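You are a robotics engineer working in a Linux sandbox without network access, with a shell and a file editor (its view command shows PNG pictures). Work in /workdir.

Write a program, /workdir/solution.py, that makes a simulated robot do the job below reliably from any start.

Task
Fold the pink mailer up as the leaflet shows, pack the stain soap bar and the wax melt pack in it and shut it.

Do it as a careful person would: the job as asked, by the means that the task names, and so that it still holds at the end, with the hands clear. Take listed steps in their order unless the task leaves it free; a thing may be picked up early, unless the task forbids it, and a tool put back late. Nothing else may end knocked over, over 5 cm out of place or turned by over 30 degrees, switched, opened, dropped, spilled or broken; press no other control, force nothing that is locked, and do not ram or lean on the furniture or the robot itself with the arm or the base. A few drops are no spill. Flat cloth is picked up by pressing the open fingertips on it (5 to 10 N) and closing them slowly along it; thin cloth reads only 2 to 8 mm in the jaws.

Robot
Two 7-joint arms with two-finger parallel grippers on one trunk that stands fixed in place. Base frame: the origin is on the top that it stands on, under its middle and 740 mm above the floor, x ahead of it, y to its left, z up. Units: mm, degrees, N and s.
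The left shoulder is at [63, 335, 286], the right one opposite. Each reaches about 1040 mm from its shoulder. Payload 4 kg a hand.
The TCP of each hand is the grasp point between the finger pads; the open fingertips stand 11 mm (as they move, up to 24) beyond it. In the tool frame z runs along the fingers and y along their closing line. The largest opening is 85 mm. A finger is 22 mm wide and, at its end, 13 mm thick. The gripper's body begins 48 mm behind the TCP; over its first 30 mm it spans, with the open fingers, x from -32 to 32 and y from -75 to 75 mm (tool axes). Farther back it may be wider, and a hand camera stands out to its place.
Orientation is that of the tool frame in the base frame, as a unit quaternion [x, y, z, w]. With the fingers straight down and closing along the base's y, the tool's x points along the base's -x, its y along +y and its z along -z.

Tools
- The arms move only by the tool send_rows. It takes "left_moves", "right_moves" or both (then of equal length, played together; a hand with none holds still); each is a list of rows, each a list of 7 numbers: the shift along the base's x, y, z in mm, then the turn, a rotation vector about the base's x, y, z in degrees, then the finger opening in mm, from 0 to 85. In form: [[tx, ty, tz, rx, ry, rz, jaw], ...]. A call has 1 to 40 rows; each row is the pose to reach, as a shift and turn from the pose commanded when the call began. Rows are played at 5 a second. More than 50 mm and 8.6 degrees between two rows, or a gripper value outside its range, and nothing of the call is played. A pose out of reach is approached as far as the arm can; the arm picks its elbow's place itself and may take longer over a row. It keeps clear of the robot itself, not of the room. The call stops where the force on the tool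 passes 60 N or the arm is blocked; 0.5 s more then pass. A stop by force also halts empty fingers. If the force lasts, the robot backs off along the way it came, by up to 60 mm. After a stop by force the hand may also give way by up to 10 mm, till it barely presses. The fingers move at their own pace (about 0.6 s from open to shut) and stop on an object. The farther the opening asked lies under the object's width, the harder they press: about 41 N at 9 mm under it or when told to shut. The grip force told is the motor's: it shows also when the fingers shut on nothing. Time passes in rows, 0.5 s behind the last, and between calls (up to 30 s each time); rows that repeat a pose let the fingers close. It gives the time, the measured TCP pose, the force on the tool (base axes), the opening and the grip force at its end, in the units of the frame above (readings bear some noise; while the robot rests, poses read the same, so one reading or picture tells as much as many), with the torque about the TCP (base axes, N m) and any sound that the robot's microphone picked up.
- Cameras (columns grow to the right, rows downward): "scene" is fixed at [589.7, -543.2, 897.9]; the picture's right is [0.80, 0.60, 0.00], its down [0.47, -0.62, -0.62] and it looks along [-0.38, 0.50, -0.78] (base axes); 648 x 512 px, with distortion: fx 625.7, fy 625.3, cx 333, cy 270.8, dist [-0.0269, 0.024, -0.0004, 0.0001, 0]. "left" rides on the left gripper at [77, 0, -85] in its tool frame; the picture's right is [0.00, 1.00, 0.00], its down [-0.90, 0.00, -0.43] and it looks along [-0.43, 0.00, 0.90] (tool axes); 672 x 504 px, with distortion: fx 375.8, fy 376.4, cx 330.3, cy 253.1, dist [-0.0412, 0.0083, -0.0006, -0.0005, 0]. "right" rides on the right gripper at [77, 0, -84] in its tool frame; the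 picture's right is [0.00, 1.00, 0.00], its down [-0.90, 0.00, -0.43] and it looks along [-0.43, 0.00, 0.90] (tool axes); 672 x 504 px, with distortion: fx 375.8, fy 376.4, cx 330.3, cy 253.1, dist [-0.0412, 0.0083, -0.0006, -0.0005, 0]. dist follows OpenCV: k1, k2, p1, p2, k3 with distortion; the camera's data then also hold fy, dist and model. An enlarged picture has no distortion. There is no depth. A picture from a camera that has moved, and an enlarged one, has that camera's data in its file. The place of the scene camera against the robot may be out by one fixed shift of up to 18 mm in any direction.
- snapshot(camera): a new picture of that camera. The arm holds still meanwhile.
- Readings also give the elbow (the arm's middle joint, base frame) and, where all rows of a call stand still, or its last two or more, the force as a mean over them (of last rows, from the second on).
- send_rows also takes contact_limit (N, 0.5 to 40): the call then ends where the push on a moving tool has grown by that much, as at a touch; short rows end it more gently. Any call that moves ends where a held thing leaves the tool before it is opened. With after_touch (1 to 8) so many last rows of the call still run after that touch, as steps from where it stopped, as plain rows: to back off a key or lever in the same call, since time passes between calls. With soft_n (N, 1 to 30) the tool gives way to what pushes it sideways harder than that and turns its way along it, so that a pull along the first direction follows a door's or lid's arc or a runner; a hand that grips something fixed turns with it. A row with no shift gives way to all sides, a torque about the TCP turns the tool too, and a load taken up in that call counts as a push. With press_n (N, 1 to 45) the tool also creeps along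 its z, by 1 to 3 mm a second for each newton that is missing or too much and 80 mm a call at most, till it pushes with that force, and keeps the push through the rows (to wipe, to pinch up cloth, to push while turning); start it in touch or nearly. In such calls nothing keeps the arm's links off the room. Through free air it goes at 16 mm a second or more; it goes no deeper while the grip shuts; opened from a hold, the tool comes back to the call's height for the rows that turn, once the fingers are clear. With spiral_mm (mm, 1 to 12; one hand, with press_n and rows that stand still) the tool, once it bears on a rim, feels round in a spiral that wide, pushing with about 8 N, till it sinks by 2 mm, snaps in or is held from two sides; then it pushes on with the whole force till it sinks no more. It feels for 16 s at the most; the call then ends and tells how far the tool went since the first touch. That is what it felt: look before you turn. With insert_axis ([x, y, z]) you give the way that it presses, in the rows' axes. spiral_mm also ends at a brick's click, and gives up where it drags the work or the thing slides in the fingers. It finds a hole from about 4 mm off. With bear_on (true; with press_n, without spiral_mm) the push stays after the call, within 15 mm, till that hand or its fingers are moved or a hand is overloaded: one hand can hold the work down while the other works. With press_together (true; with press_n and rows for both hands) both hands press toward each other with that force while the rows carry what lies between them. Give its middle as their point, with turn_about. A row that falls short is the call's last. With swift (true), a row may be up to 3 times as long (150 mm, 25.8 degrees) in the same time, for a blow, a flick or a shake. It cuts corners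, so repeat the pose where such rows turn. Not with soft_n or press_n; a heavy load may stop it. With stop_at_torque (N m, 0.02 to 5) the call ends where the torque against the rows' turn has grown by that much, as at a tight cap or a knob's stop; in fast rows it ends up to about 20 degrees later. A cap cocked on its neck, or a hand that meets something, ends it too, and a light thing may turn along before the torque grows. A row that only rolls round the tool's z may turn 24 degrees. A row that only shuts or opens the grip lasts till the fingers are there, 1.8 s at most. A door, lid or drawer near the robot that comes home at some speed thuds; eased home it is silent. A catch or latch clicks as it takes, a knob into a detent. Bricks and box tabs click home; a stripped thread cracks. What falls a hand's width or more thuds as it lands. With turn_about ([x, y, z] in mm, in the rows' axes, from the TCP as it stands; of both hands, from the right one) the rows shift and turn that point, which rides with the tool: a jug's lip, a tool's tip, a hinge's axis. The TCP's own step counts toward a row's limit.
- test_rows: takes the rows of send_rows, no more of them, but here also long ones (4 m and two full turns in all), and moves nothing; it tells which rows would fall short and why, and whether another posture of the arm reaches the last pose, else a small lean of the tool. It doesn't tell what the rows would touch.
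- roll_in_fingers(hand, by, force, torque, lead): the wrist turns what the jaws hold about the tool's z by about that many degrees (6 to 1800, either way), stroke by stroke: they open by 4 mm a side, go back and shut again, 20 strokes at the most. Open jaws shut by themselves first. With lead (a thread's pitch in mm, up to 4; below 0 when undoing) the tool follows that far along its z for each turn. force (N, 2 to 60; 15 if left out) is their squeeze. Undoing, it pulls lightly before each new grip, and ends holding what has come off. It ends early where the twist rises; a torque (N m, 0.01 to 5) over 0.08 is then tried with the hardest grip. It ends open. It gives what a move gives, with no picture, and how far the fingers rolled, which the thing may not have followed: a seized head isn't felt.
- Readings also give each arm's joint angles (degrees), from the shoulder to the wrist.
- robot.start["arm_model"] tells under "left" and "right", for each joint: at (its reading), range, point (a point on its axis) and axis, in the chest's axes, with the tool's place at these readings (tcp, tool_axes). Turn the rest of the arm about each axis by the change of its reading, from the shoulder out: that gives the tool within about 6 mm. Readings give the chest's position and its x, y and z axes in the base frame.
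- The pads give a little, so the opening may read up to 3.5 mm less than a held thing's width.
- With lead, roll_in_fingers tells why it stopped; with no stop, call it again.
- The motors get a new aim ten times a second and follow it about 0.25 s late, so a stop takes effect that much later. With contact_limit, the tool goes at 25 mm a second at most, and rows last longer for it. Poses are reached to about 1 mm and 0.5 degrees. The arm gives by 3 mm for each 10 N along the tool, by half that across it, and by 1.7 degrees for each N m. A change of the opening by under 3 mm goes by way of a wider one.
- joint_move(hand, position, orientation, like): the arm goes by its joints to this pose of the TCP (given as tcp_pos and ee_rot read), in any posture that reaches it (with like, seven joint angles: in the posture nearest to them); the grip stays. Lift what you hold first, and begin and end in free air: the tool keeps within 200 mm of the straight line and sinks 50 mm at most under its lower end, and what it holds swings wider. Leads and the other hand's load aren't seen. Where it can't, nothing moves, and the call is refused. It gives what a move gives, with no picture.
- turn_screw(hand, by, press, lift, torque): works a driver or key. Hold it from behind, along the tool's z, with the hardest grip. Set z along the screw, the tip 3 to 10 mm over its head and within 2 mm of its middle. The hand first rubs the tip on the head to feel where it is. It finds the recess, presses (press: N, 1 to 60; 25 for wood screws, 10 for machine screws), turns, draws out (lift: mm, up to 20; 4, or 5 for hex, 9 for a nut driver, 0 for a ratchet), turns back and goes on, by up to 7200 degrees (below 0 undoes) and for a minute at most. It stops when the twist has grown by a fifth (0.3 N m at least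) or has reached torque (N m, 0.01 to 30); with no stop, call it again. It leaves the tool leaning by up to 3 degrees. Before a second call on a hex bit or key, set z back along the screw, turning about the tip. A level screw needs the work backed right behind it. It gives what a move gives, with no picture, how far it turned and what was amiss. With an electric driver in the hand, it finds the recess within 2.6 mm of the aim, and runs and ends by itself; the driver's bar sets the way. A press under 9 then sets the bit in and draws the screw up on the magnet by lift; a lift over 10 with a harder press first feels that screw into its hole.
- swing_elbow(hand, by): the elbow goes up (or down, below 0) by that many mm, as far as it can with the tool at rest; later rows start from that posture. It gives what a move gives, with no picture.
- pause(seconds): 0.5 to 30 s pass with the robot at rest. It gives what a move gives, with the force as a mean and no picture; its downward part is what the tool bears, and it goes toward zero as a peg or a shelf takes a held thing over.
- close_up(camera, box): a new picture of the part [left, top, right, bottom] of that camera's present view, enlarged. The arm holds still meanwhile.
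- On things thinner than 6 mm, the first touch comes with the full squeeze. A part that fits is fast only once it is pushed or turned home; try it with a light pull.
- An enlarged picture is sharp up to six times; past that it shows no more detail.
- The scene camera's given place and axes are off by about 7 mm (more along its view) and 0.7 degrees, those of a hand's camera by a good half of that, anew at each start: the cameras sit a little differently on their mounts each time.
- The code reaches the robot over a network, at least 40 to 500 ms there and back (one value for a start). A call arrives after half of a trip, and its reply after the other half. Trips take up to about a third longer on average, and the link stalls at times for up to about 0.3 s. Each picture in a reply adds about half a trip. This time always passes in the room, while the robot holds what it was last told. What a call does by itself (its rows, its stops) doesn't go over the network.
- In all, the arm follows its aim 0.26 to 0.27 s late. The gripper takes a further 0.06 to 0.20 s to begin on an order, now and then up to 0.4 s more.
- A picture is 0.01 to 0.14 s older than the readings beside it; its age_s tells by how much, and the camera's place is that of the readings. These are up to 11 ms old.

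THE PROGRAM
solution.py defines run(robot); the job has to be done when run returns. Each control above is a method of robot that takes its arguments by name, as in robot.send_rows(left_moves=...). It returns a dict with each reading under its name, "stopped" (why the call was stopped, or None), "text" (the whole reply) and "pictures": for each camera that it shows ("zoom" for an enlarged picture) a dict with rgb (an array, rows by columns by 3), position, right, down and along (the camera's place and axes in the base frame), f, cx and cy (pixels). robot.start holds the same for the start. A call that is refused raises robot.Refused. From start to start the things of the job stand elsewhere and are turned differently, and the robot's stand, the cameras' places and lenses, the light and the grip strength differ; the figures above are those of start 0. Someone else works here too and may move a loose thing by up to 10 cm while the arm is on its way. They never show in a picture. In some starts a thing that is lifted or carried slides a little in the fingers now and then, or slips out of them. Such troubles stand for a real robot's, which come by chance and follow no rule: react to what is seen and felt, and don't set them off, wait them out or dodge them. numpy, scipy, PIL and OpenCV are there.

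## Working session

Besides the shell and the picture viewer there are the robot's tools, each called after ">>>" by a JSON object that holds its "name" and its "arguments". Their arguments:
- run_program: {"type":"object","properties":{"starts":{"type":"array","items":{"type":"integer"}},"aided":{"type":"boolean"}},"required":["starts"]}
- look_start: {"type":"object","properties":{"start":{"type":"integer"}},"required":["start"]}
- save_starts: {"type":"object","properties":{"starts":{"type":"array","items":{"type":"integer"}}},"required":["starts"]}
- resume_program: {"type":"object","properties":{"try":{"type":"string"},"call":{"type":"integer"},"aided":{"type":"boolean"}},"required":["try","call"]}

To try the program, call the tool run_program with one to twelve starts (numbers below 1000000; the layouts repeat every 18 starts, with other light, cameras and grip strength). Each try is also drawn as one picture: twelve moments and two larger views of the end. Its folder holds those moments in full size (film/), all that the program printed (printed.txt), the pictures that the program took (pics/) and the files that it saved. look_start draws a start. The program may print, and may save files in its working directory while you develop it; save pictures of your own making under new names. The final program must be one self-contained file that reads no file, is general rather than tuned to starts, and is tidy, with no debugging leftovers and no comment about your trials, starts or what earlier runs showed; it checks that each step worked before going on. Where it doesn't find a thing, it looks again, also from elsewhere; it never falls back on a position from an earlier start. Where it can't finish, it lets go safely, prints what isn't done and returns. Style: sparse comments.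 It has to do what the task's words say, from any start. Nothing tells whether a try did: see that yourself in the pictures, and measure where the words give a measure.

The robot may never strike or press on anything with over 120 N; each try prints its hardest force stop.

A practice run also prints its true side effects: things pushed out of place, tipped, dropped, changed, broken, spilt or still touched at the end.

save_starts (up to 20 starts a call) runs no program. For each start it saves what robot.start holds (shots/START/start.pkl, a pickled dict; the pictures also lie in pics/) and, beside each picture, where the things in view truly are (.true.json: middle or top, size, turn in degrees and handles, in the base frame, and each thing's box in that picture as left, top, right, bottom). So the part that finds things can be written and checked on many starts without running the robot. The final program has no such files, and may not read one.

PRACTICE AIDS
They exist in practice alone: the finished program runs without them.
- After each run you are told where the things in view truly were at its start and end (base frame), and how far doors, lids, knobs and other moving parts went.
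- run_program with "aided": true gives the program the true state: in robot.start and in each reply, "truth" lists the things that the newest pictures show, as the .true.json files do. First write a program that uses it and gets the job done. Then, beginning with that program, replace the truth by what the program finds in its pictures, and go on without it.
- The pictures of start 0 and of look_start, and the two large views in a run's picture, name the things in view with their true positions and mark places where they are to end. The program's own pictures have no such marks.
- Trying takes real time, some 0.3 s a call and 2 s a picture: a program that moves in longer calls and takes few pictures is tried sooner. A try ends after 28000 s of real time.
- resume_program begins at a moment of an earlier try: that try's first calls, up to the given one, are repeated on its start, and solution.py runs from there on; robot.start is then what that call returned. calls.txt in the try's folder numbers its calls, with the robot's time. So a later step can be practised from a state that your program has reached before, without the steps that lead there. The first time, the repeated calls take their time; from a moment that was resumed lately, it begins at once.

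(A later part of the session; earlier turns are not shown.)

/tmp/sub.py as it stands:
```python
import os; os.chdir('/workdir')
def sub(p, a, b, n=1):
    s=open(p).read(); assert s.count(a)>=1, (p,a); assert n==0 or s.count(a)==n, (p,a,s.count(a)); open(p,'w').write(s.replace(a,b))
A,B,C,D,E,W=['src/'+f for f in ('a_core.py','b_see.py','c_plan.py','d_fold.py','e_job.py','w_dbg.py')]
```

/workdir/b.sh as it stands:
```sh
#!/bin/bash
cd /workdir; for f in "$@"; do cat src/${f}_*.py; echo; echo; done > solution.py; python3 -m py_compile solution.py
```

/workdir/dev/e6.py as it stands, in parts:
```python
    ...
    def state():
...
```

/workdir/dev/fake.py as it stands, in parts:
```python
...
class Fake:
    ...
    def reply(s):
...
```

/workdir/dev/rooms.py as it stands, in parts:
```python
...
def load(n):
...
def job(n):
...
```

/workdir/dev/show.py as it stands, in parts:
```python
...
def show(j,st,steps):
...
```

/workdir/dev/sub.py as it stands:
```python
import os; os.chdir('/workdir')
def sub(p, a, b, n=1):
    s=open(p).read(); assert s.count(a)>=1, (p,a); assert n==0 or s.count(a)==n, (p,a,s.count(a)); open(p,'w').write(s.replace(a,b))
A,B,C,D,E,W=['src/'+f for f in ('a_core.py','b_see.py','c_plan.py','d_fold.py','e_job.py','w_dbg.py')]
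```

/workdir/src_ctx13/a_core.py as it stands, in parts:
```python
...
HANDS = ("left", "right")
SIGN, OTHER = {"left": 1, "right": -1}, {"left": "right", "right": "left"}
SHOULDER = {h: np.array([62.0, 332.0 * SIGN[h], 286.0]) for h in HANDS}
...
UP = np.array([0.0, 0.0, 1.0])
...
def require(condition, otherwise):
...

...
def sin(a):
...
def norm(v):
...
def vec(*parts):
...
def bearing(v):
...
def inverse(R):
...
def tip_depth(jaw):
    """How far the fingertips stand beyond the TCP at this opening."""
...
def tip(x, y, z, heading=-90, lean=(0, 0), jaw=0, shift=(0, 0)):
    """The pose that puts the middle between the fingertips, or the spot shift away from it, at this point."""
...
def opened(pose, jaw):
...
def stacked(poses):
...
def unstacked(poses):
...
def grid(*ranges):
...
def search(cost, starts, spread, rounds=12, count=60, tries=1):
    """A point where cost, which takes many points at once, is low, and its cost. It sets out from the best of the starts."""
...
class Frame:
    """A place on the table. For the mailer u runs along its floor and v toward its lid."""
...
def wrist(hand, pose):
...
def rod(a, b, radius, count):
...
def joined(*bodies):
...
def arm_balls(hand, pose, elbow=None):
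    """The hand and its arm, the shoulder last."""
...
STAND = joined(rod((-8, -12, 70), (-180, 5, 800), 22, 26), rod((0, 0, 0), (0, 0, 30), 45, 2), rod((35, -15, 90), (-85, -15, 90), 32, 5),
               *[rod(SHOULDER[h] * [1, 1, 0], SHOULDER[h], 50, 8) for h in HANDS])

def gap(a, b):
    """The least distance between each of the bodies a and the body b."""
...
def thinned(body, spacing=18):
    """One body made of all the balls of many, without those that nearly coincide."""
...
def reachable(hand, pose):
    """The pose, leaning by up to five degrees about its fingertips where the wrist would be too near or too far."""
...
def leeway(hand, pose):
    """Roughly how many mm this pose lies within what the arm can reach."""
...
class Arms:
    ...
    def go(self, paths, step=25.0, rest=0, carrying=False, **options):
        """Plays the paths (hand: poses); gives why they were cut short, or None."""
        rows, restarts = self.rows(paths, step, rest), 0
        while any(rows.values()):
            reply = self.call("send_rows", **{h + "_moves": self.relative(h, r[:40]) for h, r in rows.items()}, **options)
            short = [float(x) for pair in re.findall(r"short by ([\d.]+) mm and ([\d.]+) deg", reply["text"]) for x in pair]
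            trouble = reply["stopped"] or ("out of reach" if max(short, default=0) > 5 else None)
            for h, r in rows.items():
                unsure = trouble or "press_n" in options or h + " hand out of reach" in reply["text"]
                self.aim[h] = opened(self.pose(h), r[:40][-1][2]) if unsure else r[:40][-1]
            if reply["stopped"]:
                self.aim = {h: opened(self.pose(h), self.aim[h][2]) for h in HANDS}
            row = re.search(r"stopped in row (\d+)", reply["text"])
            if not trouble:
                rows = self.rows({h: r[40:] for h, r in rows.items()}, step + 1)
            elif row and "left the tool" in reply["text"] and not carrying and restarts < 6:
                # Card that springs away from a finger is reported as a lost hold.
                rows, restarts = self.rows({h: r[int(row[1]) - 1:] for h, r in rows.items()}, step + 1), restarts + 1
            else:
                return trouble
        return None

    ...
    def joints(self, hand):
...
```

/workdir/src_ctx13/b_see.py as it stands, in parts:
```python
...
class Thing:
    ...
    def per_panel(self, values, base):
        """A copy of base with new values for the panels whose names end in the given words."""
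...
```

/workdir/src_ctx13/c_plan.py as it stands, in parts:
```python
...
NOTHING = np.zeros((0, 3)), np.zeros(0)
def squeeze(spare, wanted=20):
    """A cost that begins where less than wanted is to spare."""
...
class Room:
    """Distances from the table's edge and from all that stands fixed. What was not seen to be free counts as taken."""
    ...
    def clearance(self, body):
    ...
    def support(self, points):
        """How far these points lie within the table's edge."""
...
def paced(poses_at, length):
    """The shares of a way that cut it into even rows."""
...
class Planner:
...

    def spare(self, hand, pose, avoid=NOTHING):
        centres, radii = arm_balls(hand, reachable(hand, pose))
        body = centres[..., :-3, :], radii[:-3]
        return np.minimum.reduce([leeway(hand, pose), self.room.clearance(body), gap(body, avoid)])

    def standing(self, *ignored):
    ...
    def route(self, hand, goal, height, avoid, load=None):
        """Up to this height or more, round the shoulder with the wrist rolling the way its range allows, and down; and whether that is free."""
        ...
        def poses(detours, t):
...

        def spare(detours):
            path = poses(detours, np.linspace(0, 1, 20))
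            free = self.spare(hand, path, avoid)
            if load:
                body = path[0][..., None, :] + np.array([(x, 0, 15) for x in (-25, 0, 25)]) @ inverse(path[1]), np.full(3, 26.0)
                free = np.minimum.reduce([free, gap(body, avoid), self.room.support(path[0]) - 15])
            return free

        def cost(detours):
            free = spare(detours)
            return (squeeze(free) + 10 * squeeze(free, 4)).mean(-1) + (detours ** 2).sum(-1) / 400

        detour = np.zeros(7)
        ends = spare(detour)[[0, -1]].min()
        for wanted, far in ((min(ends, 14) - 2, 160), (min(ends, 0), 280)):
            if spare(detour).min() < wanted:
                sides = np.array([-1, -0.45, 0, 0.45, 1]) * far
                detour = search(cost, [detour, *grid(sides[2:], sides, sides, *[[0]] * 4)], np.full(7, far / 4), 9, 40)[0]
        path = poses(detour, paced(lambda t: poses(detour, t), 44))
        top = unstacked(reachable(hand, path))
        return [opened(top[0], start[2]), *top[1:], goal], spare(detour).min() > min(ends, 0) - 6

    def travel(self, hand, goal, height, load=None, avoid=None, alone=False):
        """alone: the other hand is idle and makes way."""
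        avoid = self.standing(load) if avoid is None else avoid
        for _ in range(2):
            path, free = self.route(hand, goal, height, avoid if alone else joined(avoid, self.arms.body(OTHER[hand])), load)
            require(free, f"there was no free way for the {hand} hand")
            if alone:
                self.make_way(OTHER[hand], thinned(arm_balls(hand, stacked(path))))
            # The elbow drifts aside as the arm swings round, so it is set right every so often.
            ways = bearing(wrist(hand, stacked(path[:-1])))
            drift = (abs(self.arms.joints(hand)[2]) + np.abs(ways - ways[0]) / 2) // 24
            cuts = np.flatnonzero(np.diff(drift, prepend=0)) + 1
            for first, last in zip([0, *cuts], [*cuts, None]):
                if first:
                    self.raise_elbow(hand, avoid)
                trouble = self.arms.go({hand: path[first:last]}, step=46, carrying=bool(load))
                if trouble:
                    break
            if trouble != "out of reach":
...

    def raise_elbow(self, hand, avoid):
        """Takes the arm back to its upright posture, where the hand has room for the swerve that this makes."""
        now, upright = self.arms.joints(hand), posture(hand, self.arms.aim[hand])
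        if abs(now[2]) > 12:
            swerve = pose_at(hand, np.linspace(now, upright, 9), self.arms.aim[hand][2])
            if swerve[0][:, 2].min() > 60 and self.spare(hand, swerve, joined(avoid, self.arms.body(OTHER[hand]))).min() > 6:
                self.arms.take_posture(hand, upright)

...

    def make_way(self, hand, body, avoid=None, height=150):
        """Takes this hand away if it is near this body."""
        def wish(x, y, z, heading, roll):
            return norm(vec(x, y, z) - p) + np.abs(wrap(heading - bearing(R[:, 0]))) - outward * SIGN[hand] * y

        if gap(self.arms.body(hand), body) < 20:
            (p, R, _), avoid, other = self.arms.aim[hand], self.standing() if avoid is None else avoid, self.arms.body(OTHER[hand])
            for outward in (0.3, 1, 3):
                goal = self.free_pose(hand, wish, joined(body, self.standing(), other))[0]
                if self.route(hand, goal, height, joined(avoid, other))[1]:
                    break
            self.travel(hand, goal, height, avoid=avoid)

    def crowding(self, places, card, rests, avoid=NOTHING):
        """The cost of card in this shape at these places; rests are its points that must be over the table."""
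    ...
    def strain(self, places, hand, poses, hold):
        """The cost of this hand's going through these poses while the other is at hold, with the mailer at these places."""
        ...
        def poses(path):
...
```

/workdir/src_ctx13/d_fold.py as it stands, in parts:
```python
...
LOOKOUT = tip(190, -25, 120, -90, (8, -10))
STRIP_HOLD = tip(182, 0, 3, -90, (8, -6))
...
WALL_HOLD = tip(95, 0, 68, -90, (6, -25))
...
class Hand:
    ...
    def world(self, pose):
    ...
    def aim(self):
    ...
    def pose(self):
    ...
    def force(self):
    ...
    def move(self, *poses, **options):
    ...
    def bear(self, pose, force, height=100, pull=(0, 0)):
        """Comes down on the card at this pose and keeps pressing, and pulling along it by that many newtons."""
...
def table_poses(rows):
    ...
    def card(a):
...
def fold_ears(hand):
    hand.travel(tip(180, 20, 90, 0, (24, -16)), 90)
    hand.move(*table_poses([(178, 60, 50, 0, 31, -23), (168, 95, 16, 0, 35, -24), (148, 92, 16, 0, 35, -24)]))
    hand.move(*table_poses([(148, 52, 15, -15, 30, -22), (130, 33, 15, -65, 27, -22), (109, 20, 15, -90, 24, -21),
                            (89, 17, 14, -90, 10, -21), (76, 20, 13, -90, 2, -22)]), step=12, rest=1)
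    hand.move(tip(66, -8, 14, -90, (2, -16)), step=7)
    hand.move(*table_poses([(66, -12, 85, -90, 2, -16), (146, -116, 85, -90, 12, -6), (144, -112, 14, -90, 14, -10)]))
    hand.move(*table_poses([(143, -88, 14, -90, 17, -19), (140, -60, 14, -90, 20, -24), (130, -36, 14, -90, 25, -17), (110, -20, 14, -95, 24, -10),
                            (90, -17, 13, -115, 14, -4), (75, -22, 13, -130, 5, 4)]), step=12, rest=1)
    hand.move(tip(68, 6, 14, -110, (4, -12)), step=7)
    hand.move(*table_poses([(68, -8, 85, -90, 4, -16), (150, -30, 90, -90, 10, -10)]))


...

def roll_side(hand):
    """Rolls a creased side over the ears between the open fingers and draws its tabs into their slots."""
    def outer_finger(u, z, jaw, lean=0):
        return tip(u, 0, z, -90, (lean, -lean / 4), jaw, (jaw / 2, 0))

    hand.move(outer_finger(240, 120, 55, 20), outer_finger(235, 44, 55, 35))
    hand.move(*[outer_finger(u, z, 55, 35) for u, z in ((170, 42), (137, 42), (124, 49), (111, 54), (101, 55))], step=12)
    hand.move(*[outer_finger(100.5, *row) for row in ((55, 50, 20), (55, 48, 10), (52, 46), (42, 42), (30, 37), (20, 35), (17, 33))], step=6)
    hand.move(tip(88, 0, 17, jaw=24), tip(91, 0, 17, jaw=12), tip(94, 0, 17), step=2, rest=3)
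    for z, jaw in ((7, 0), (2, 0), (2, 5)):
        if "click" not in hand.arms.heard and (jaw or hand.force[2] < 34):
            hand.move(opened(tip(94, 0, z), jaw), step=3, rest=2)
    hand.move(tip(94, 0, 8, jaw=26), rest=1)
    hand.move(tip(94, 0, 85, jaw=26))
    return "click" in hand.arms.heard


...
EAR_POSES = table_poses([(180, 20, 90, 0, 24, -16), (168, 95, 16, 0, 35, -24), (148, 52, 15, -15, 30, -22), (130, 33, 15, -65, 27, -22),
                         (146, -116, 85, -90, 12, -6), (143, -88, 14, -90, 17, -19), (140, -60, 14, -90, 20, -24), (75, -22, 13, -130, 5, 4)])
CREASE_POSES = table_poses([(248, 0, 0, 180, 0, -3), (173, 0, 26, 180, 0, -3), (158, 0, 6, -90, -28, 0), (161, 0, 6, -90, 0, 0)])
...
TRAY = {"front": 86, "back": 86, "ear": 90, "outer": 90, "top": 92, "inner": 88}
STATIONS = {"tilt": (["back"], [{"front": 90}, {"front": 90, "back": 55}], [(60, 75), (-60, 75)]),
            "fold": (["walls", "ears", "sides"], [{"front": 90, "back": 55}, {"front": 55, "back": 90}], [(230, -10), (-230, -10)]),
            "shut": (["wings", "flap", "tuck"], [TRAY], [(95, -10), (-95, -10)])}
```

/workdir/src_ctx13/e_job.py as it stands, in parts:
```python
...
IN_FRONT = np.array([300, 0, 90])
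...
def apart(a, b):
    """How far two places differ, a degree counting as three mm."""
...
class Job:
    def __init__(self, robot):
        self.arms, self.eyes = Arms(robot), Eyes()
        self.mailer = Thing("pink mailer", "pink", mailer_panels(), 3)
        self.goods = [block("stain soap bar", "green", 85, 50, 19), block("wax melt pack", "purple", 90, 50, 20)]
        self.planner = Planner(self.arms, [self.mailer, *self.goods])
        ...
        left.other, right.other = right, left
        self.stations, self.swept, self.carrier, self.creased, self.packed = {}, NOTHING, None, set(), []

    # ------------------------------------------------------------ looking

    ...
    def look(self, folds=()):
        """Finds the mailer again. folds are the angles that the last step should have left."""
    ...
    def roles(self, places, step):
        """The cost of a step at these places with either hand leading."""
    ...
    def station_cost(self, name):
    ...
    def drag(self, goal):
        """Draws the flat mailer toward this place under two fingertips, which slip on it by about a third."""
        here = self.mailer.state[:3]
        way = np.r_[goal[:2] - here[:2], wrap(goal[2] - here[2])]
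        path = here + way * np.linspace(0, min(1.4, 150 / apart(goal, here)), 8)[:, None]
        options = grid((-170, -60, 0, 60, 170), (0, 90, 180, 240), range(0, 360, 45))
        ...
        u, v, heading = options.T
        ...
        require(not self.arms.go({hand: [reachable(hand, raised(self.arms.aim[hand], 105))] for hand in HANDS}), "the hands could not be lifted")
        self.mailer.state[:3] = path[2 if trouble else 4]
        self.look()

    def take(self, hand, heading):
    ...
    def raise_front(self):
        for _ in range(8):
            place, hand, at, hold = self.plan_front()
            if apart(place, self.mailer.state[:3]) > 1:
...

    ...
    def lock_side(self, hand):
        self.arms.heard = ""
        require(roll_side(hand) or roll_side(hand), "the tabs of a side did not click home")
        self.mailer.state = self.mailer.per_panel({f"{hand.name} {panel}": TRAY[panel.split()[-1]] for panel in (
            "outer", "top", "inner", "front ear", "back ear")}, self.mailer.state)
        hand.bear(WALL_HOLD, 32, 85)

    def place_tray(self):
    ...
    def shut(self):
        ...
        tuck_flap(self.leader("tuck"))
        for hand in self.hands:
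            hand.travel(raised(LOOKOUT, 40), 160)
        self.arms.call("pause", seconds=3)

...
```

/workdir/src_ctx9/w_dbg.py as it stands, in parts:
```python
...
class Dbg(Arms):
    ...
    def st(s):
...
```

```bash
cd /workdir && cat > /tmp/p1.py <<'EOF'
exec(open('/workdir/dev/sub.py').read())
sub(A,'''               *[rod(SHOULDER[h] * [1, 1, 0], SHOULDER[h], 50, 8) for h in HANDS])''',
'''               *[rod(SHOULDER[h] * [1, 1, low], SHOULDER[h], radius, 8) for h in HANDS for low, radius in ((0, 50), (0.8, 62))])''')
sub(A,'''                unsure = trouble or "press_n" in options or h + " hand out of reach" in reply["text"]
''','''                astray = norm(self.force(h)) < 3 and norm(self.pose(h)[0] - r[:40][-1][0]) > 7
                unsure = trouble or astray or "press_n" in options or h + " hand out of reach" in reply["text"]
''')
sub(C,'''    def spare(self, hand, pose, avoid=NOTHING):
        centres, radii = arm_balls(hand, reachable(hand, pose))
        body = centres[..., :-3, :], radii[:-3]
        return np.minimum.reduce([leeway(hand, pose), self.room.clearance(body), gap(body, avoid)])
''','''    def clearance(self, hand, pose, avoid):
        centres, radii = arm_balls(hand, reachable(hand, pose))
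        body = centres[..., :-3, :], radii[:-3]
        return np.minimum(self.room.clearance(body), gap(body, avoid))

    def spare(self, hand, pose, avoid=NOTHING):
        return np.minimum(leeway(hand, pose), self.clearance(hand, pose, avoid))

    def other_arm(self, hand, margin=8):
        centres, radii = self.arms.body(OTHER[hand])
        return centres, radii + margin
''')
old=open(C).read(); a=old.index('        def spare(detours):'); b=old.index('    def raise_elbow')
new='''        def spare(detours):
            """What is to spare along the way, and the same less a berth that widens with the distance from its ends."""
            path = poses(detours, np.linspace(0, 1, 20))
            reach, clear = leeway(hand, path), self.clearance(hand, path, avoid)
            if load:
                body = path[0][..., None, :] + held @ inverse(path[1]), np.full(3, 32.0)
                reach, clear = np.minimum(reach, self.room.support(path[0]) - 15), np.minimum(clear, gap(body, avoid))
            berth = np.minimum(np.minimum(*[norm((path[0] - end[0])[..., :2]) for end in (start, goal)]) / 4, 18)
            return np.minimum(reach, clear), np.minimum(reach, clear - berth)

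        def cost(detours):
            free, wide = spare(detours)
            return (squeeze(wide) + 10 * squeeze(free, 4)).mean(-1) + (detours ** 2).sum(-1) / 400

        lengthwise = start[1][:, 0] * [1, 1, 0] / norm(start[1][:2, 0]) @ start[1]
        held, detour = tip_depth(50) * UP + np.outer((-28, 0, 28), lengthwise), np.zeros(7)
        ends = spare(detour)[0][[0, -1]]
        wished, needed = np.minimum(np.linspace(*ends, 20) + 20 * sin(np.linspace(0, 180, 20)), 10) - 2, min(*ends, 0)
        for which, wanted, far in ((1, wished, 160), (0, needed, 280)):
            if (spare(detour)[which] < wanted).any():
                sides = np.array([-1, -0.45, 0, 0.45, 1]) * far
                detour = search(cost, [detour, *grid(sides[2:], sides, sides, *[[0]] * 4)], np.full(7, far / 4), 9, 40)[0]
        path = poses(detour, paced(lambda t: poses(detour, t), 44))
        top = unstacked(reachable(hand, path))
        return [opened(top[0], start[2]), *top[1:], goal], spare(detour)[0].min() > needed - 6

    def travel(self, hand, goal, height, load=None, avoid=None, alone=False):
        """alone: the other hand is idle and makes way. Where the robot finds its arms too close, a lower and wider way is tried."""
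        avoid = self.standing(load) if avoid is None else avoid
        for height, margin in ((height, 8), (min(height, 60), 25)):
            path, free = self.route(hand, goal, height, avoid if alone else joined(avoid, self.other_arm(hand, margin)), load)
            free = free or not alone and self.spare(hand, stacked(path[:-1]), joined(avoid, self.other_arm(hand, 0))).min() > -3
            require(free, f"there was no free way for the {hand} hand")
            if alone:
                self.make_way(OTHER[hand], thinned(arm_balls(hand, stacked(path))), wanted=16 + margin)
            # The elbow drifts aside as the arm swings round, so it is set right every so often.
            ways = bearing(wrist(hand, stacked(path[:-1])))
            drift = (abs(self.arms.joints(hand)[2]) + np.abs(ways - ways[0]) / 2) // 24
            cuts = np.flatnonzero(np.diff(drift, prepend=0)) + 1
            for first, last in zip([0, *cuts], [*cuts, None]):
                if first:
                    self.raise_elbow(hand, avoid)
                trouble = self.arms.go({hand: path[first:last]}, step=46, carrying=bool(load))
                if trouble:
                    break
            if trouble != "out of reach":
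                break
        require(not trouble, f"the {hand} hand did not get to its place ({trouble})")

'''
open(C,'w').write(old[:a]+new+old[b:])
sub(C,'def make_way(self, hand, body, avoid=None, height=150):','def make_way(self, hand, body, avoid=None, height=150, wanted=24):')
sub(C,'''        if gap(self.arms.body(hand), body) < 20:
            (p, R, _), avoid, other = self.arms.aim[hand], self.standing() if avoid is None else avoid, self.arms.body(OTHER[hand])
''','''        if gap(self.arms.body(hand), body) < wanted:
            (p, R, _), avoid, other = self.arms.aim[hand], self.standing() if avoid is None else avoid, self.other_arm(hand)
            if self.spare(hand, (np.r_[p[:2], max(p[2], height)], R, 0), other) < 0:
                height = 60
''')
sub(C,'swerve, joined(avoid, self.arms.body(OTHER[hand]))).min() > 6','swerve, joined(avoid, self.other_arm(hand))).min() > 6')
sub(D,'[(60, 75), (-60, 75)]','[(60, 20), (-60, 20)]')
sub(D,'''    for z, jaw in ((7, 0), (2, 0), (2, 5)):
        if "click" not in hand.arms.heard and (jaw or hand.force[2] < 34):
            hand.move(opened(tip(94, 0, z), jaw), step=3, rest=2)
    hand.move(tip(94, 0, 8, jaw=26), rest=1)
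    hand.move(tip(94, 0, 85, jaw=26))
    return "click" in hand.arms.heard
''','''    for z in (7, 2):
        if "click" not in hand.arms.heard and hand.force[2] < 34:
            hand.move(tip(94, 0, z), step=3, rest=2)
    hand.move(tip(94, 0, 8, jaw=26), rest=1)
    hand.move(tip(94, 0, 85, jaw=26))
''')
sub(E,'''        require(roll_side(hand) or roll_side(hand), "the tabs of a side did not click home")
        self.mailer.state = self.mailer.per_panel({f"{hand.name} {panel}": TRAY[panel.split()[-1]] for panel in (
            "outer", "top", "inner", "front ear", "back ear")}, self.mailer.state)
        hand.bear(WALL_HOLD, 32, 85)
''','''        roll_side(hand)
        self.look({f"{hand.name} {panel}": TRAY[panel.split()[-1]] for panel in ("outer", "top", "inner", "front ear", "back ear")})
        require(self.mailer[hand.name + " outer"] > 80, "a side sprang open")
        hand.bear(WALL_HOLD, 36, 85)
        require("click" in self.arms.heard, "the tabs of a side did not click home")
''')
sub(E,'''        for hand in self.hands:
            hand.hold, hand.strain = None, np.zeros(3)
''','''            self.arms.aim[hand] = opened(self.arms.pose(hand), jaw)
        for hand in self.hands:
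            hand.hold, hand.strain = None, np.zeros(3)
''')
sub(E,'''        """Draws the flat mailer toward this place under two fingertips, which slip on it by about a third."""
        here = self.mailer.state[:3]
''','''        """Draws the flat mailer toward this place under two fingertips, allowing for their slipping on it."""
        here = self.mailer.state[:3].copy()
''')
sub(E,'min(1.4, 150 / apart(goal, here))','min(1 / self.traction, 150 / apart(goal, here))')
sub(E,'''        self.mailer.state[:3] = path[2 if trouble else 4]
        self.look()
''','''        self.mailer.state[:3] = here + (path[-1] - here) * (0.25 if trouble else 0.8 * self.traction)
        self.look()
        self.traction = np.clip(apart(self.mailer.state[:3], here) / apart(path[-1], here), 0.25, 0.7)
''')
sub(E,'''        self.stations, self.swept, self.carrier, self.creased, self.packed = {}, NOTHING, None, set(), []
''','''        self.stations, self.swept, self.carrier, self.creased, self.packed = {}, NOTHING, None, set(), []
        self.traction = 0.7
''')
sub(E,'''        for _ in range(8):
            place, hand''','''        for _ in range(12):
            place, hand''')
EOF
python3 /tmp/p1.py && ./b.sh a b c d e w && cat > dev/st2.py <<'EOF'
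exec(open('/workdir/dev/show.py').read().split("if __name__")[0])
def runjob(run):
    j=job(0) if False else None
    class R: start=pickle.load(open('/workdir/shots/9/start.pkl','rb'))
    j=Job(R); room=Room.__new__(Room); room.edge,F,st,_=pickle.load(open(f'/workdir/runs/{run}/room.pkl','rb')); room.field=np.float32(F); j.planner.room=room
    return j
if __name__=='__main__':
  for run in sys.argv[2:]:
    j=runjob(run) if '_' in run else job(int(run)); places, near = grid(range(230, 480, 35), range(-400, 401, 40), range(20, 170, 18)), IN_FRONT
    for name in sys.argv[1].split(','):
        c=j.station_cost(name); st,co=search(lambda x:c(x)+0.7*apart(x,near),np.r_[places,[near]],(20,25,8),14,40,5)
        if name=='fold': near=st
        steps,shapes,rests=STATIONS[name]
        print(run,name,st.round(),round(float(c([st])[0])),'crowd',j.planner.crowding([st],j.card(*shapes),rests).round()); show(j,st,steps)
EOF
python3 dev/st2.py tilt 084_start12 084_start0 084_start11 084_start1
```

```text
084_start12 tilt [308. 141. 104.] 45 crowd [36.]
   back [9.00000e+00 3.40975e+05]
084_start0 tilt [374. 109.  99.] 6 crowd [0.]
   back [6.00000e+00 2.44063e+05]
084_start11 tilt [418.  70.  90.] 1 crowd [0.]
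   back [1.00000e+00 1.05986e+05]
084_start1 tilt [ 315. -139.   76.] 45 crowd [36.]
   back [3.39199e+05 9.00000e+00]
```

```bash
cd /workdir && (python3 dev/st2.py fold,tilt,shut 6 > /tmp/o6.txt &  python3 dev/st2.py fold,tilt,shut 7 > /tmp/o7.txt; wait); cat /tmp/o6.txt /tmp/o7.txt | cut -c1-140; ls runs | grep "start6$\|start7$" | tail -5
```

```text
6 fold [ 355. -322.  135.] 2483 crowd [0.]
   walls [126809.    192.]
      r [-20,-130,20]h-90l[0,0] room 6 lee 87 gap 106 d394 q7 28
   ears [1820. 1820.]
      l [180,20,90]h0l[24,-16] room 80 lee -10 gap 169 d413 q7 177
      l [130,33,15]h-65l[27,-22] room 80 lee -16 gap 198 d426 q7 180
      l [143,-88,14]h-90l[17,-19] room -23 lee 108 gap 275 d435 q7 -37
      l [140,-60,14]h-90l[20,-24] room -7 lee 102 gap 272 d422 q7 -12
   sides [470. 470.]
6 tilt [ 488. -433.  100.] 69 crowd [3.]
   back [5.88813e+05 6.60000e+01]
6 shut [ 268. -238.  102.] 2728 crowd [0.]
   wings [1371. 1371.]
      l [71,-7,107]h-104l[46,-44] room -14 lee 107 gap 151 d433 q7 38
      l [95,-35,68]h-90l[8,-30] room 5 lee 95 gap 99 d545 q7 -38
   flap [5795.  541.]
      r [45,-21,174]h11l[20,-72] room 81 lee 7 gap 145 d558 q7 -91
      r [45,-52,201]h10l[19,-64] room 81 lee 3 gap 153 d574 q7 -90
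      l [95,-35,68]h-90l[8,-30] room 5 lee 95 gap 99 d545 q7 -38
   tuck [167236.    816.]
      r [12,-20,113]h4l[22,-18] room 80 lee 76 gap 5 d372 q7 -65
      l [20,73,44]h90l[0,8] room 2 lee 75 gap 99 d587 q7 81
      l [40,85,126]h90l[0,8] room 7 lee 76 gap 29 d584 q7 81
7 fold [ 303. -251.   94.] 408 crowd [134.]
   walls [1.90000e+01 1.08528e+05]
   ears [22. 22.]
   sides [234. 234.]
      l [212,0,60]h-90l[35,-9] room 5 lee 51 gap 369 d321 q7 50
7 tilt [ 318. -220.   56.] 1 crowd [0.]
   back [2.73512e+05 1.00000e+00]
7 shut [ 276. -196.  101.] 1183 crowd [0.]
   wings [1046. 1046.]
      l [71,-7,107]h-104l[46,-44] room -3 lee 104 gap 151 d428 q7 39
      r [71,-7,107]h-104l[46,-44] room 5 lee 81 gap 159 d486 q7 50
      r [160,23,159]h-104l[46,-44] room -3 lee 53 gap 255 d501 q7 53
   flap [  34. 5607.]
   tuck [102365.    103.]
081_start7
```

```bash
cd /workdir && cat > dev/map.py <<'EOF'
exec(open('/workdir/dev/st2.py').read().split("if __name__")[0])
def drawmap(j,places=(),shape=TRAY,s=0.55):
    r=j.planner.room; ys=np.arange(800,-800,-1/s); xs=np.arange(900,-300,-1/s); X,Y=np.meshgrid(xs,ys,indexing='ij')
    im=np.full(X.shape+(3,),60,np.uint8); im[r.support(vec(X,Y,0))>0]=(200,180,140)
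    for z,c in ((50,(150,150,255)),(150,(90,90,230)),(250,(30,30,160))):
        im[r.clearance((vec(X,Y,z)[...,None,:],np.zeros(1)))<0]=c
    px=lambda p:(int((800-p[1])*s),int((900-p[0])*s))
    for g in range(-800,900,200): cv2.line(im,px((g,-800)),px((g,800)),(120,120,120)); cv2.line(im,px((-300,g)),px((900,g)),(120,120,120))
    for pl in places:
        for p in Frame(*pl).world(j.card(shape)[0]): cv2.circle(im,px(p),1,(255,0,120),-1)
    return im
if __name__=='__main__':
    from PIL import Image
    Image.fromarray(np.hstack([drawmap(job(6),[(355,-322,135)],{"front":90,"back":90})[:, 150:],drawmap(job(7),[(303,-251,94)],{"front":90,"back":90})[:,150:]])).save('/tmp/a.png')
EOF
python3 dev/map.py
```

```text
Traceback (most recent call last):
  File "/workdir/dev/map.py", line 1, in <module>
    exec(open('/workdir/dev/st2.py').read().split("if __name__")[0])
    ~~~~^^^^^^^^^^^^^^^^^^^^^^^^^^^^^^^^^^^^^^^^^^^^^^^^^^^^^^^^^^^^
  File "<string>", line 1
    exec(open('/workdir/dev/show.py').read().split("
                                                   ^
SyntaxError: unterminated string literal (detected at line 1)
```

View /tmp/a.png

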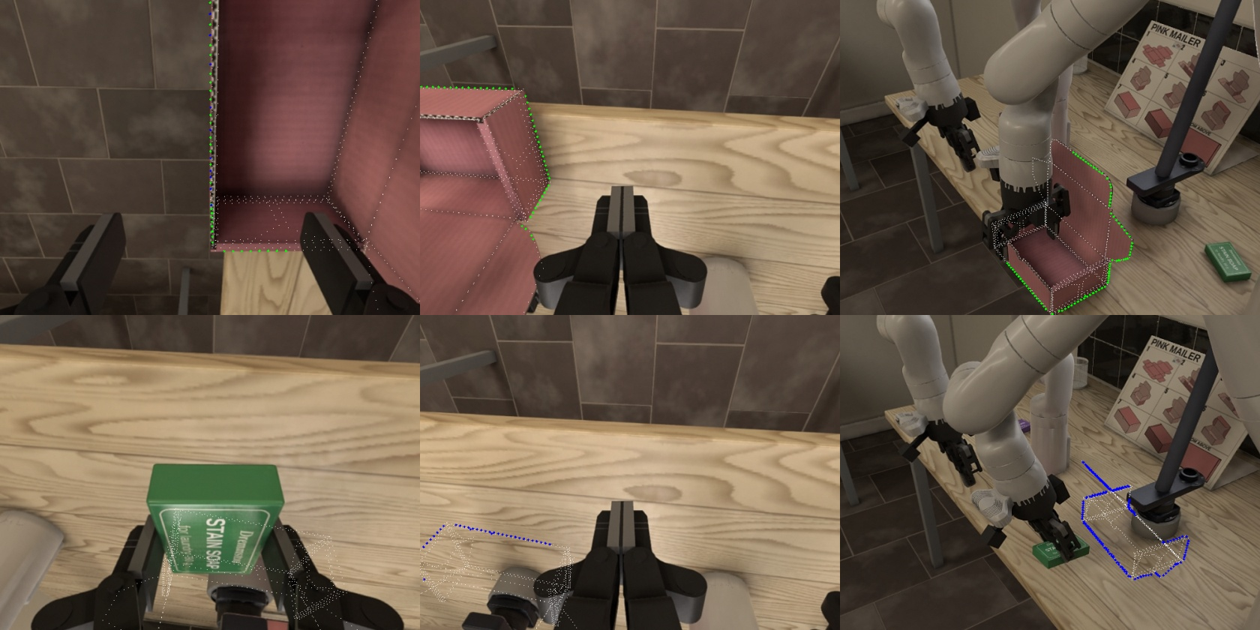

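```bash
cd /workdir && python3 - <<'EOF'
import re
s=open('dev/show.py').read().split("if __name__")[0]
t=open('dev/st2.py').read()
lib=s+t[t.index('def runjob'):t.index("\nif __name__=='__main__'")]+"\n"
m=open('dev/map.py').read()
lib+=m[m.index('def drawmap'):m.index("\nif __name__=='__main__'")]+"\n"
open('dev/lib.py','w').write(lib)
open('dev/st2.py','w').write("exec(open('/workdir/dev/lib.py').read())"+t[t.index("\nif __name__=='__main__'"):])
open('dev/map.py','w').write("exec(open('/workdir/dev/lib.py').read())"+m[m.index("\nif __name__=='__main__'"):])
EOF
python3 dev/map.py
```

```text
(no output)
```

View /tmp/a.png

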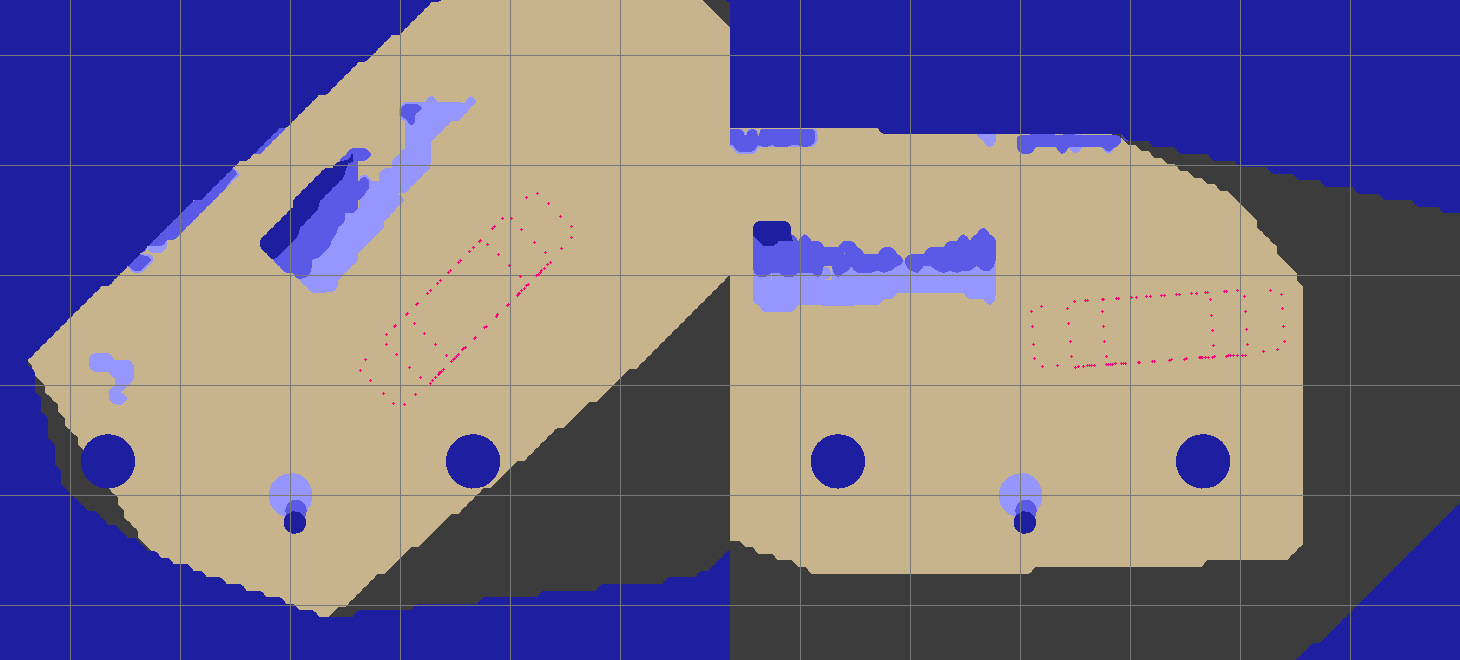

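```bash
cd /workdir && cat > /tmp/p2.py <<'EOF'
exec(open('/workdir/dev/sub.py').read())
sub(D,'''    hand.move(*table_poses([(66, -12, 85, -90, 2, -16), (146, -116, 85, -90, 12, -6), (144, -112, 14, -90, 14, -10)]))
    hand.move(*table_poses([(143, -88, 14, -90, 17, -19), (140, -60, 14, -90, 20, -24), (130, -36, 14, -90, 25, -17), (110, -20, 14, -95, 24, -10),
                            (90, -17, 13, -115, 14, -4), (75, -22, 13, -130, 5, 4)]), step=12, rest=1)
''','''    hand.move(*table_poses([(66, -12, 85, -90, 2, -16), (146, -116, 85, -160, 12, -6), (144, -112, 14, -160, 14, -10)]))
    hand.move(*table_poses([(143, -88, 14, -160, 17, -19), (140, -60, 14, -135, 20, -24), (130, -36, 14, -105, 25, -17), (110, -20, 14, -100, 24, -10),
                            (90, -17, 13, -115, 14, -4), (75, -22, 13, -130, 5, 4)]), step=12, rest=1)
''')
sub(D,'''(146, -116, 85, -90, 12, -6), (143, -88, 14, -90, 17, -19), (140, -60, 14, -90, 20, -24), (75, -22, 13, -130, 5, 4)])''',
'''(144, -112, 14, -160, 14, -10), (143, -88, 14, -160, 17, -19), (140, -60, 14, -135, 20, -24), (130, -36, 14, -105, 25, -17),
                         (75, -22, 13, -130, 5, 4)])''')
EOF
python3 /tmp/p2.py; ./b.sh a b c d e w; cat > /tmp/s6.py <<'EOF'
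exec(open('/workdir/dev/lib.py').read())
j=job(6)
for st in ((222,-219,98),(240,-230,100),(200,-150,95),(230,150,70)):
    print(st); show(j,np.array(st,float),STATIONS['shut'][0])
EOF
(python3 dev/st2.py fold 6 7 1 > /tmp/o6.txt & python3 /tmp/s6.py > /tmp/o7.txt; wait); cat /tmp/o6.txt /tmp/o7.txt | cut -c1-140
```

```text
6 fold [ 350. -317.  150.] 1649 crowd [0.]
   walls [2.3311e+05 1.1700e+02]
      r [-20,-130,20]h-90l[0,0] room 9 lee 75 gap 56 d370 q7 37
   ears [1467. 1467.]
      l [168,95,16]h-0l[35,-24] room -13 lee 112 gap 159 d443 q7 -11
      l [148,52,15]h-15l[30,-22] room 30 lee -10 gap 155 d437 q7 -177
      r [144,-112,14]h-160l[14,-10] room 1 lee 82 gap 57 d571 q7 125
      r [143,-88,14]h-160l[17,-19] room 7 lee 70 gap 53 d597 q7 121
   sides [65. 65.]
7 fold [ 303. -251.   94.] 408 crowd [134.]
   walls [1.90000e+01 1.08528e+05]
   ears [22. 22.]
   sides [234. 234.]
      l [212,0,60]h-90l[35,-9] room 5 lee 51 gap 369 d321 q7 50
1 fold [301. 215.  78.] 37 crowd [3.]
   walls [88588.     0.]
   ears [24. 24.]
   sides [10. 10.]
(222, -219, 98)
   wings [1758. 1758.]
      l [71,-7,107]h-104l[46,-44] room 6 lee 95 gap 151 d410 q7 42
   flap [5237.   52.]
   tuck [239850.  30252.]
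      r [26,-25,154]h-2l[22,11] room 65 lee -0 gap 33 d241 q7 -40
      r [12,-32,119]h-2l[22,11] room 77 lee -60 gap 99 d221 q7 -31
(240, -230, 100)
   wings [547. 547.]
      l [71,-7,107]h-104l[46,-44] room -2 lee 100 gap 151 d419 q7 40
   flap [5805.   91.]
   tuck [222058.  10299.]
      l [20,73,44]h90l[0,8] room -2 lee 83 gap 99 d571 q7 80
      r [12,-32,119]h-2l[22,11] room 80 lee -1 gap 99 d240 q7 -29
(200, -150, 95)
   wings [42122. 42122.]
      l [170,52,154]h-121l[40,-10] room 54 lee -79 gap 261 d214 q7 63
      r [123,52,179]h1l[15,-4] room -12 lee 14 gap 281 d248 q7 -65
      r [122,55,141]h1l[15,-4] room 1 lee -25 gap 260 d232 q7 -66
      r [72,40,146]h-121l[40,-9] room 25 lee 10 gap 171 d244 q7 90
      l [95,-35,68]h-90l[8,-30] room 7 lee 123 gap 99 d466 q7 -26
   flap [4565.  175.]
      l [95,-35,68]h-90l[8,-30] room 7 lee 123 gap 99 d466 q7 -26
   tuck [107238.  60637.]
      r [26,-25,154]h-2l[22,11] room 66 lee -54 gap 70 d223 q7 -71
      r [12,-32,119]h-2l[22,11] room 77 lee -105 gap 99 d206 q7 -54
(230, 150, 70)
   wings [111498. 111498.]
      l [190,-25,120]h-90l[8,-10] room -56 lee 72 gap 244 d363 q7 25
      l [170,52,154]h-121l[40,-10] room -151 lee 74 gap 272 d366 q7 93
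      l [72,40,146]h-121l[40,-9] room -66 lee 43 gap 177 d305 q7 90
      l [71,-7,107]h-104l[46,-44] room -159 lee 91 gap 151 d465 q7 50
      l [160,23,159]h-104l[46,-44] room -223 lee 63 gap 237 d478 q7 53
      r [123,52,179]h1l[15,-4] room 80 lee -7 gap 218 d370 q7 175
      r [122,55,141]h1l[15,-4] room 80 lee -7 gap 219 d352 q7 176
      r [170,52,154]h-121l[40,-10] room 64 lee -118 gap 264 d201 q7 -95
      l [95,-35,68]h-90l[8,-30] room -27 lee 104 gap 99 d427 q7 8
   flap [11336.  3592.]
      r [47,46,260]h1l[15,-4] room 80 lee -9 gap 131 d477 q7 176
      r [45,50,208]h1l[15,-4] room 81 lee -9 gap 137 d452 q7 177
      r [45,-21,174]h11l[20,-72] room -17 lee 82 gap 145 d499 q7 -113
      r [45,-52,201]h10l[19,-64] room 2 lee 87 gap 153 d510 q7 -119
      l [95,-35,68]h-90l[8,-30] room -27 lee 104 gap 99 d427 q7 8
   tuck [  9293. 100768.]
      l [12,-20,113]h4l[22,-18] room 10 lee 71 gap 53 d361 q7 -71
      l [12,-30,89]h7l[23,-33] room -27 lee 106 gap 148 d431 q7 -79
      l [34,-62,134]h7l[23,-33] room -59 lee 112 gap 156 d472 q7 -81
```

```bash
cd /workdir && cat > /tmp/s6.py <<'EOF'
exec(open('/workdir/dev/lib.py').read())
j=job(6); P=j.planner
places = grid(range(200, 520, 35), range(-440, 401, 40), range(20, 170, 18)); near=np.array([350,-317,135.])
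card=j.card({"front":75,"back":75}); rests=STATIONS['fold'][2]
def part(fn,name):
    c=lambda x:P.crowding(x,card,rests)+fn(x)
    st,co=search(lambda x:c(x)+0.7*apart(x,near),places,(20,25,8),14,40,3); print(name,st.round(),c([st]).round(),flush=True); return st
if sys.argv[1]=='a':
  part(lambda x:j.roles(x,'walls').min(0),'walls'); part(lambda x:j.roles(x,'sides').min(0),'sides')
  part(lambda x:j.roles(x,'walls').min(0)+j.roles(x,'sides').min(0)+P.strain(x,'right',[*EAR_POSES,LOOKOUT],STRIP_HOLD),'all but left ears')
else:
  for h in HANDS: part(lambda x:P.strain(x,h,[*EAR_POSES,LOOKOUT],STRIP_HOLD),h+' ears')
  st=part(lambda x:j.roles(x,'ears').min(0),'ears'); show(j,st,['ears'])
EOF
(python3 /tmp/s6.py a > /tmp/o6.txt & python3 /tmp/s6.py b > /tmp/o7.txt; wait); cat /tmp/o6.txt /tmp/o7.txt | cut -c1-140
```

```text
walls [ 361. -344.  135.] [0.]
sides [ 345. -307.  135.] [0.]
all but left ears [ 337. -319.  146.] [48.]
left ears [ 312. -333.  127.] [0.]
right ears [ 350. -317.  135.] [0.]
ears [ 312. -333.  127.] [0.]
   ears [0. 0.]
```

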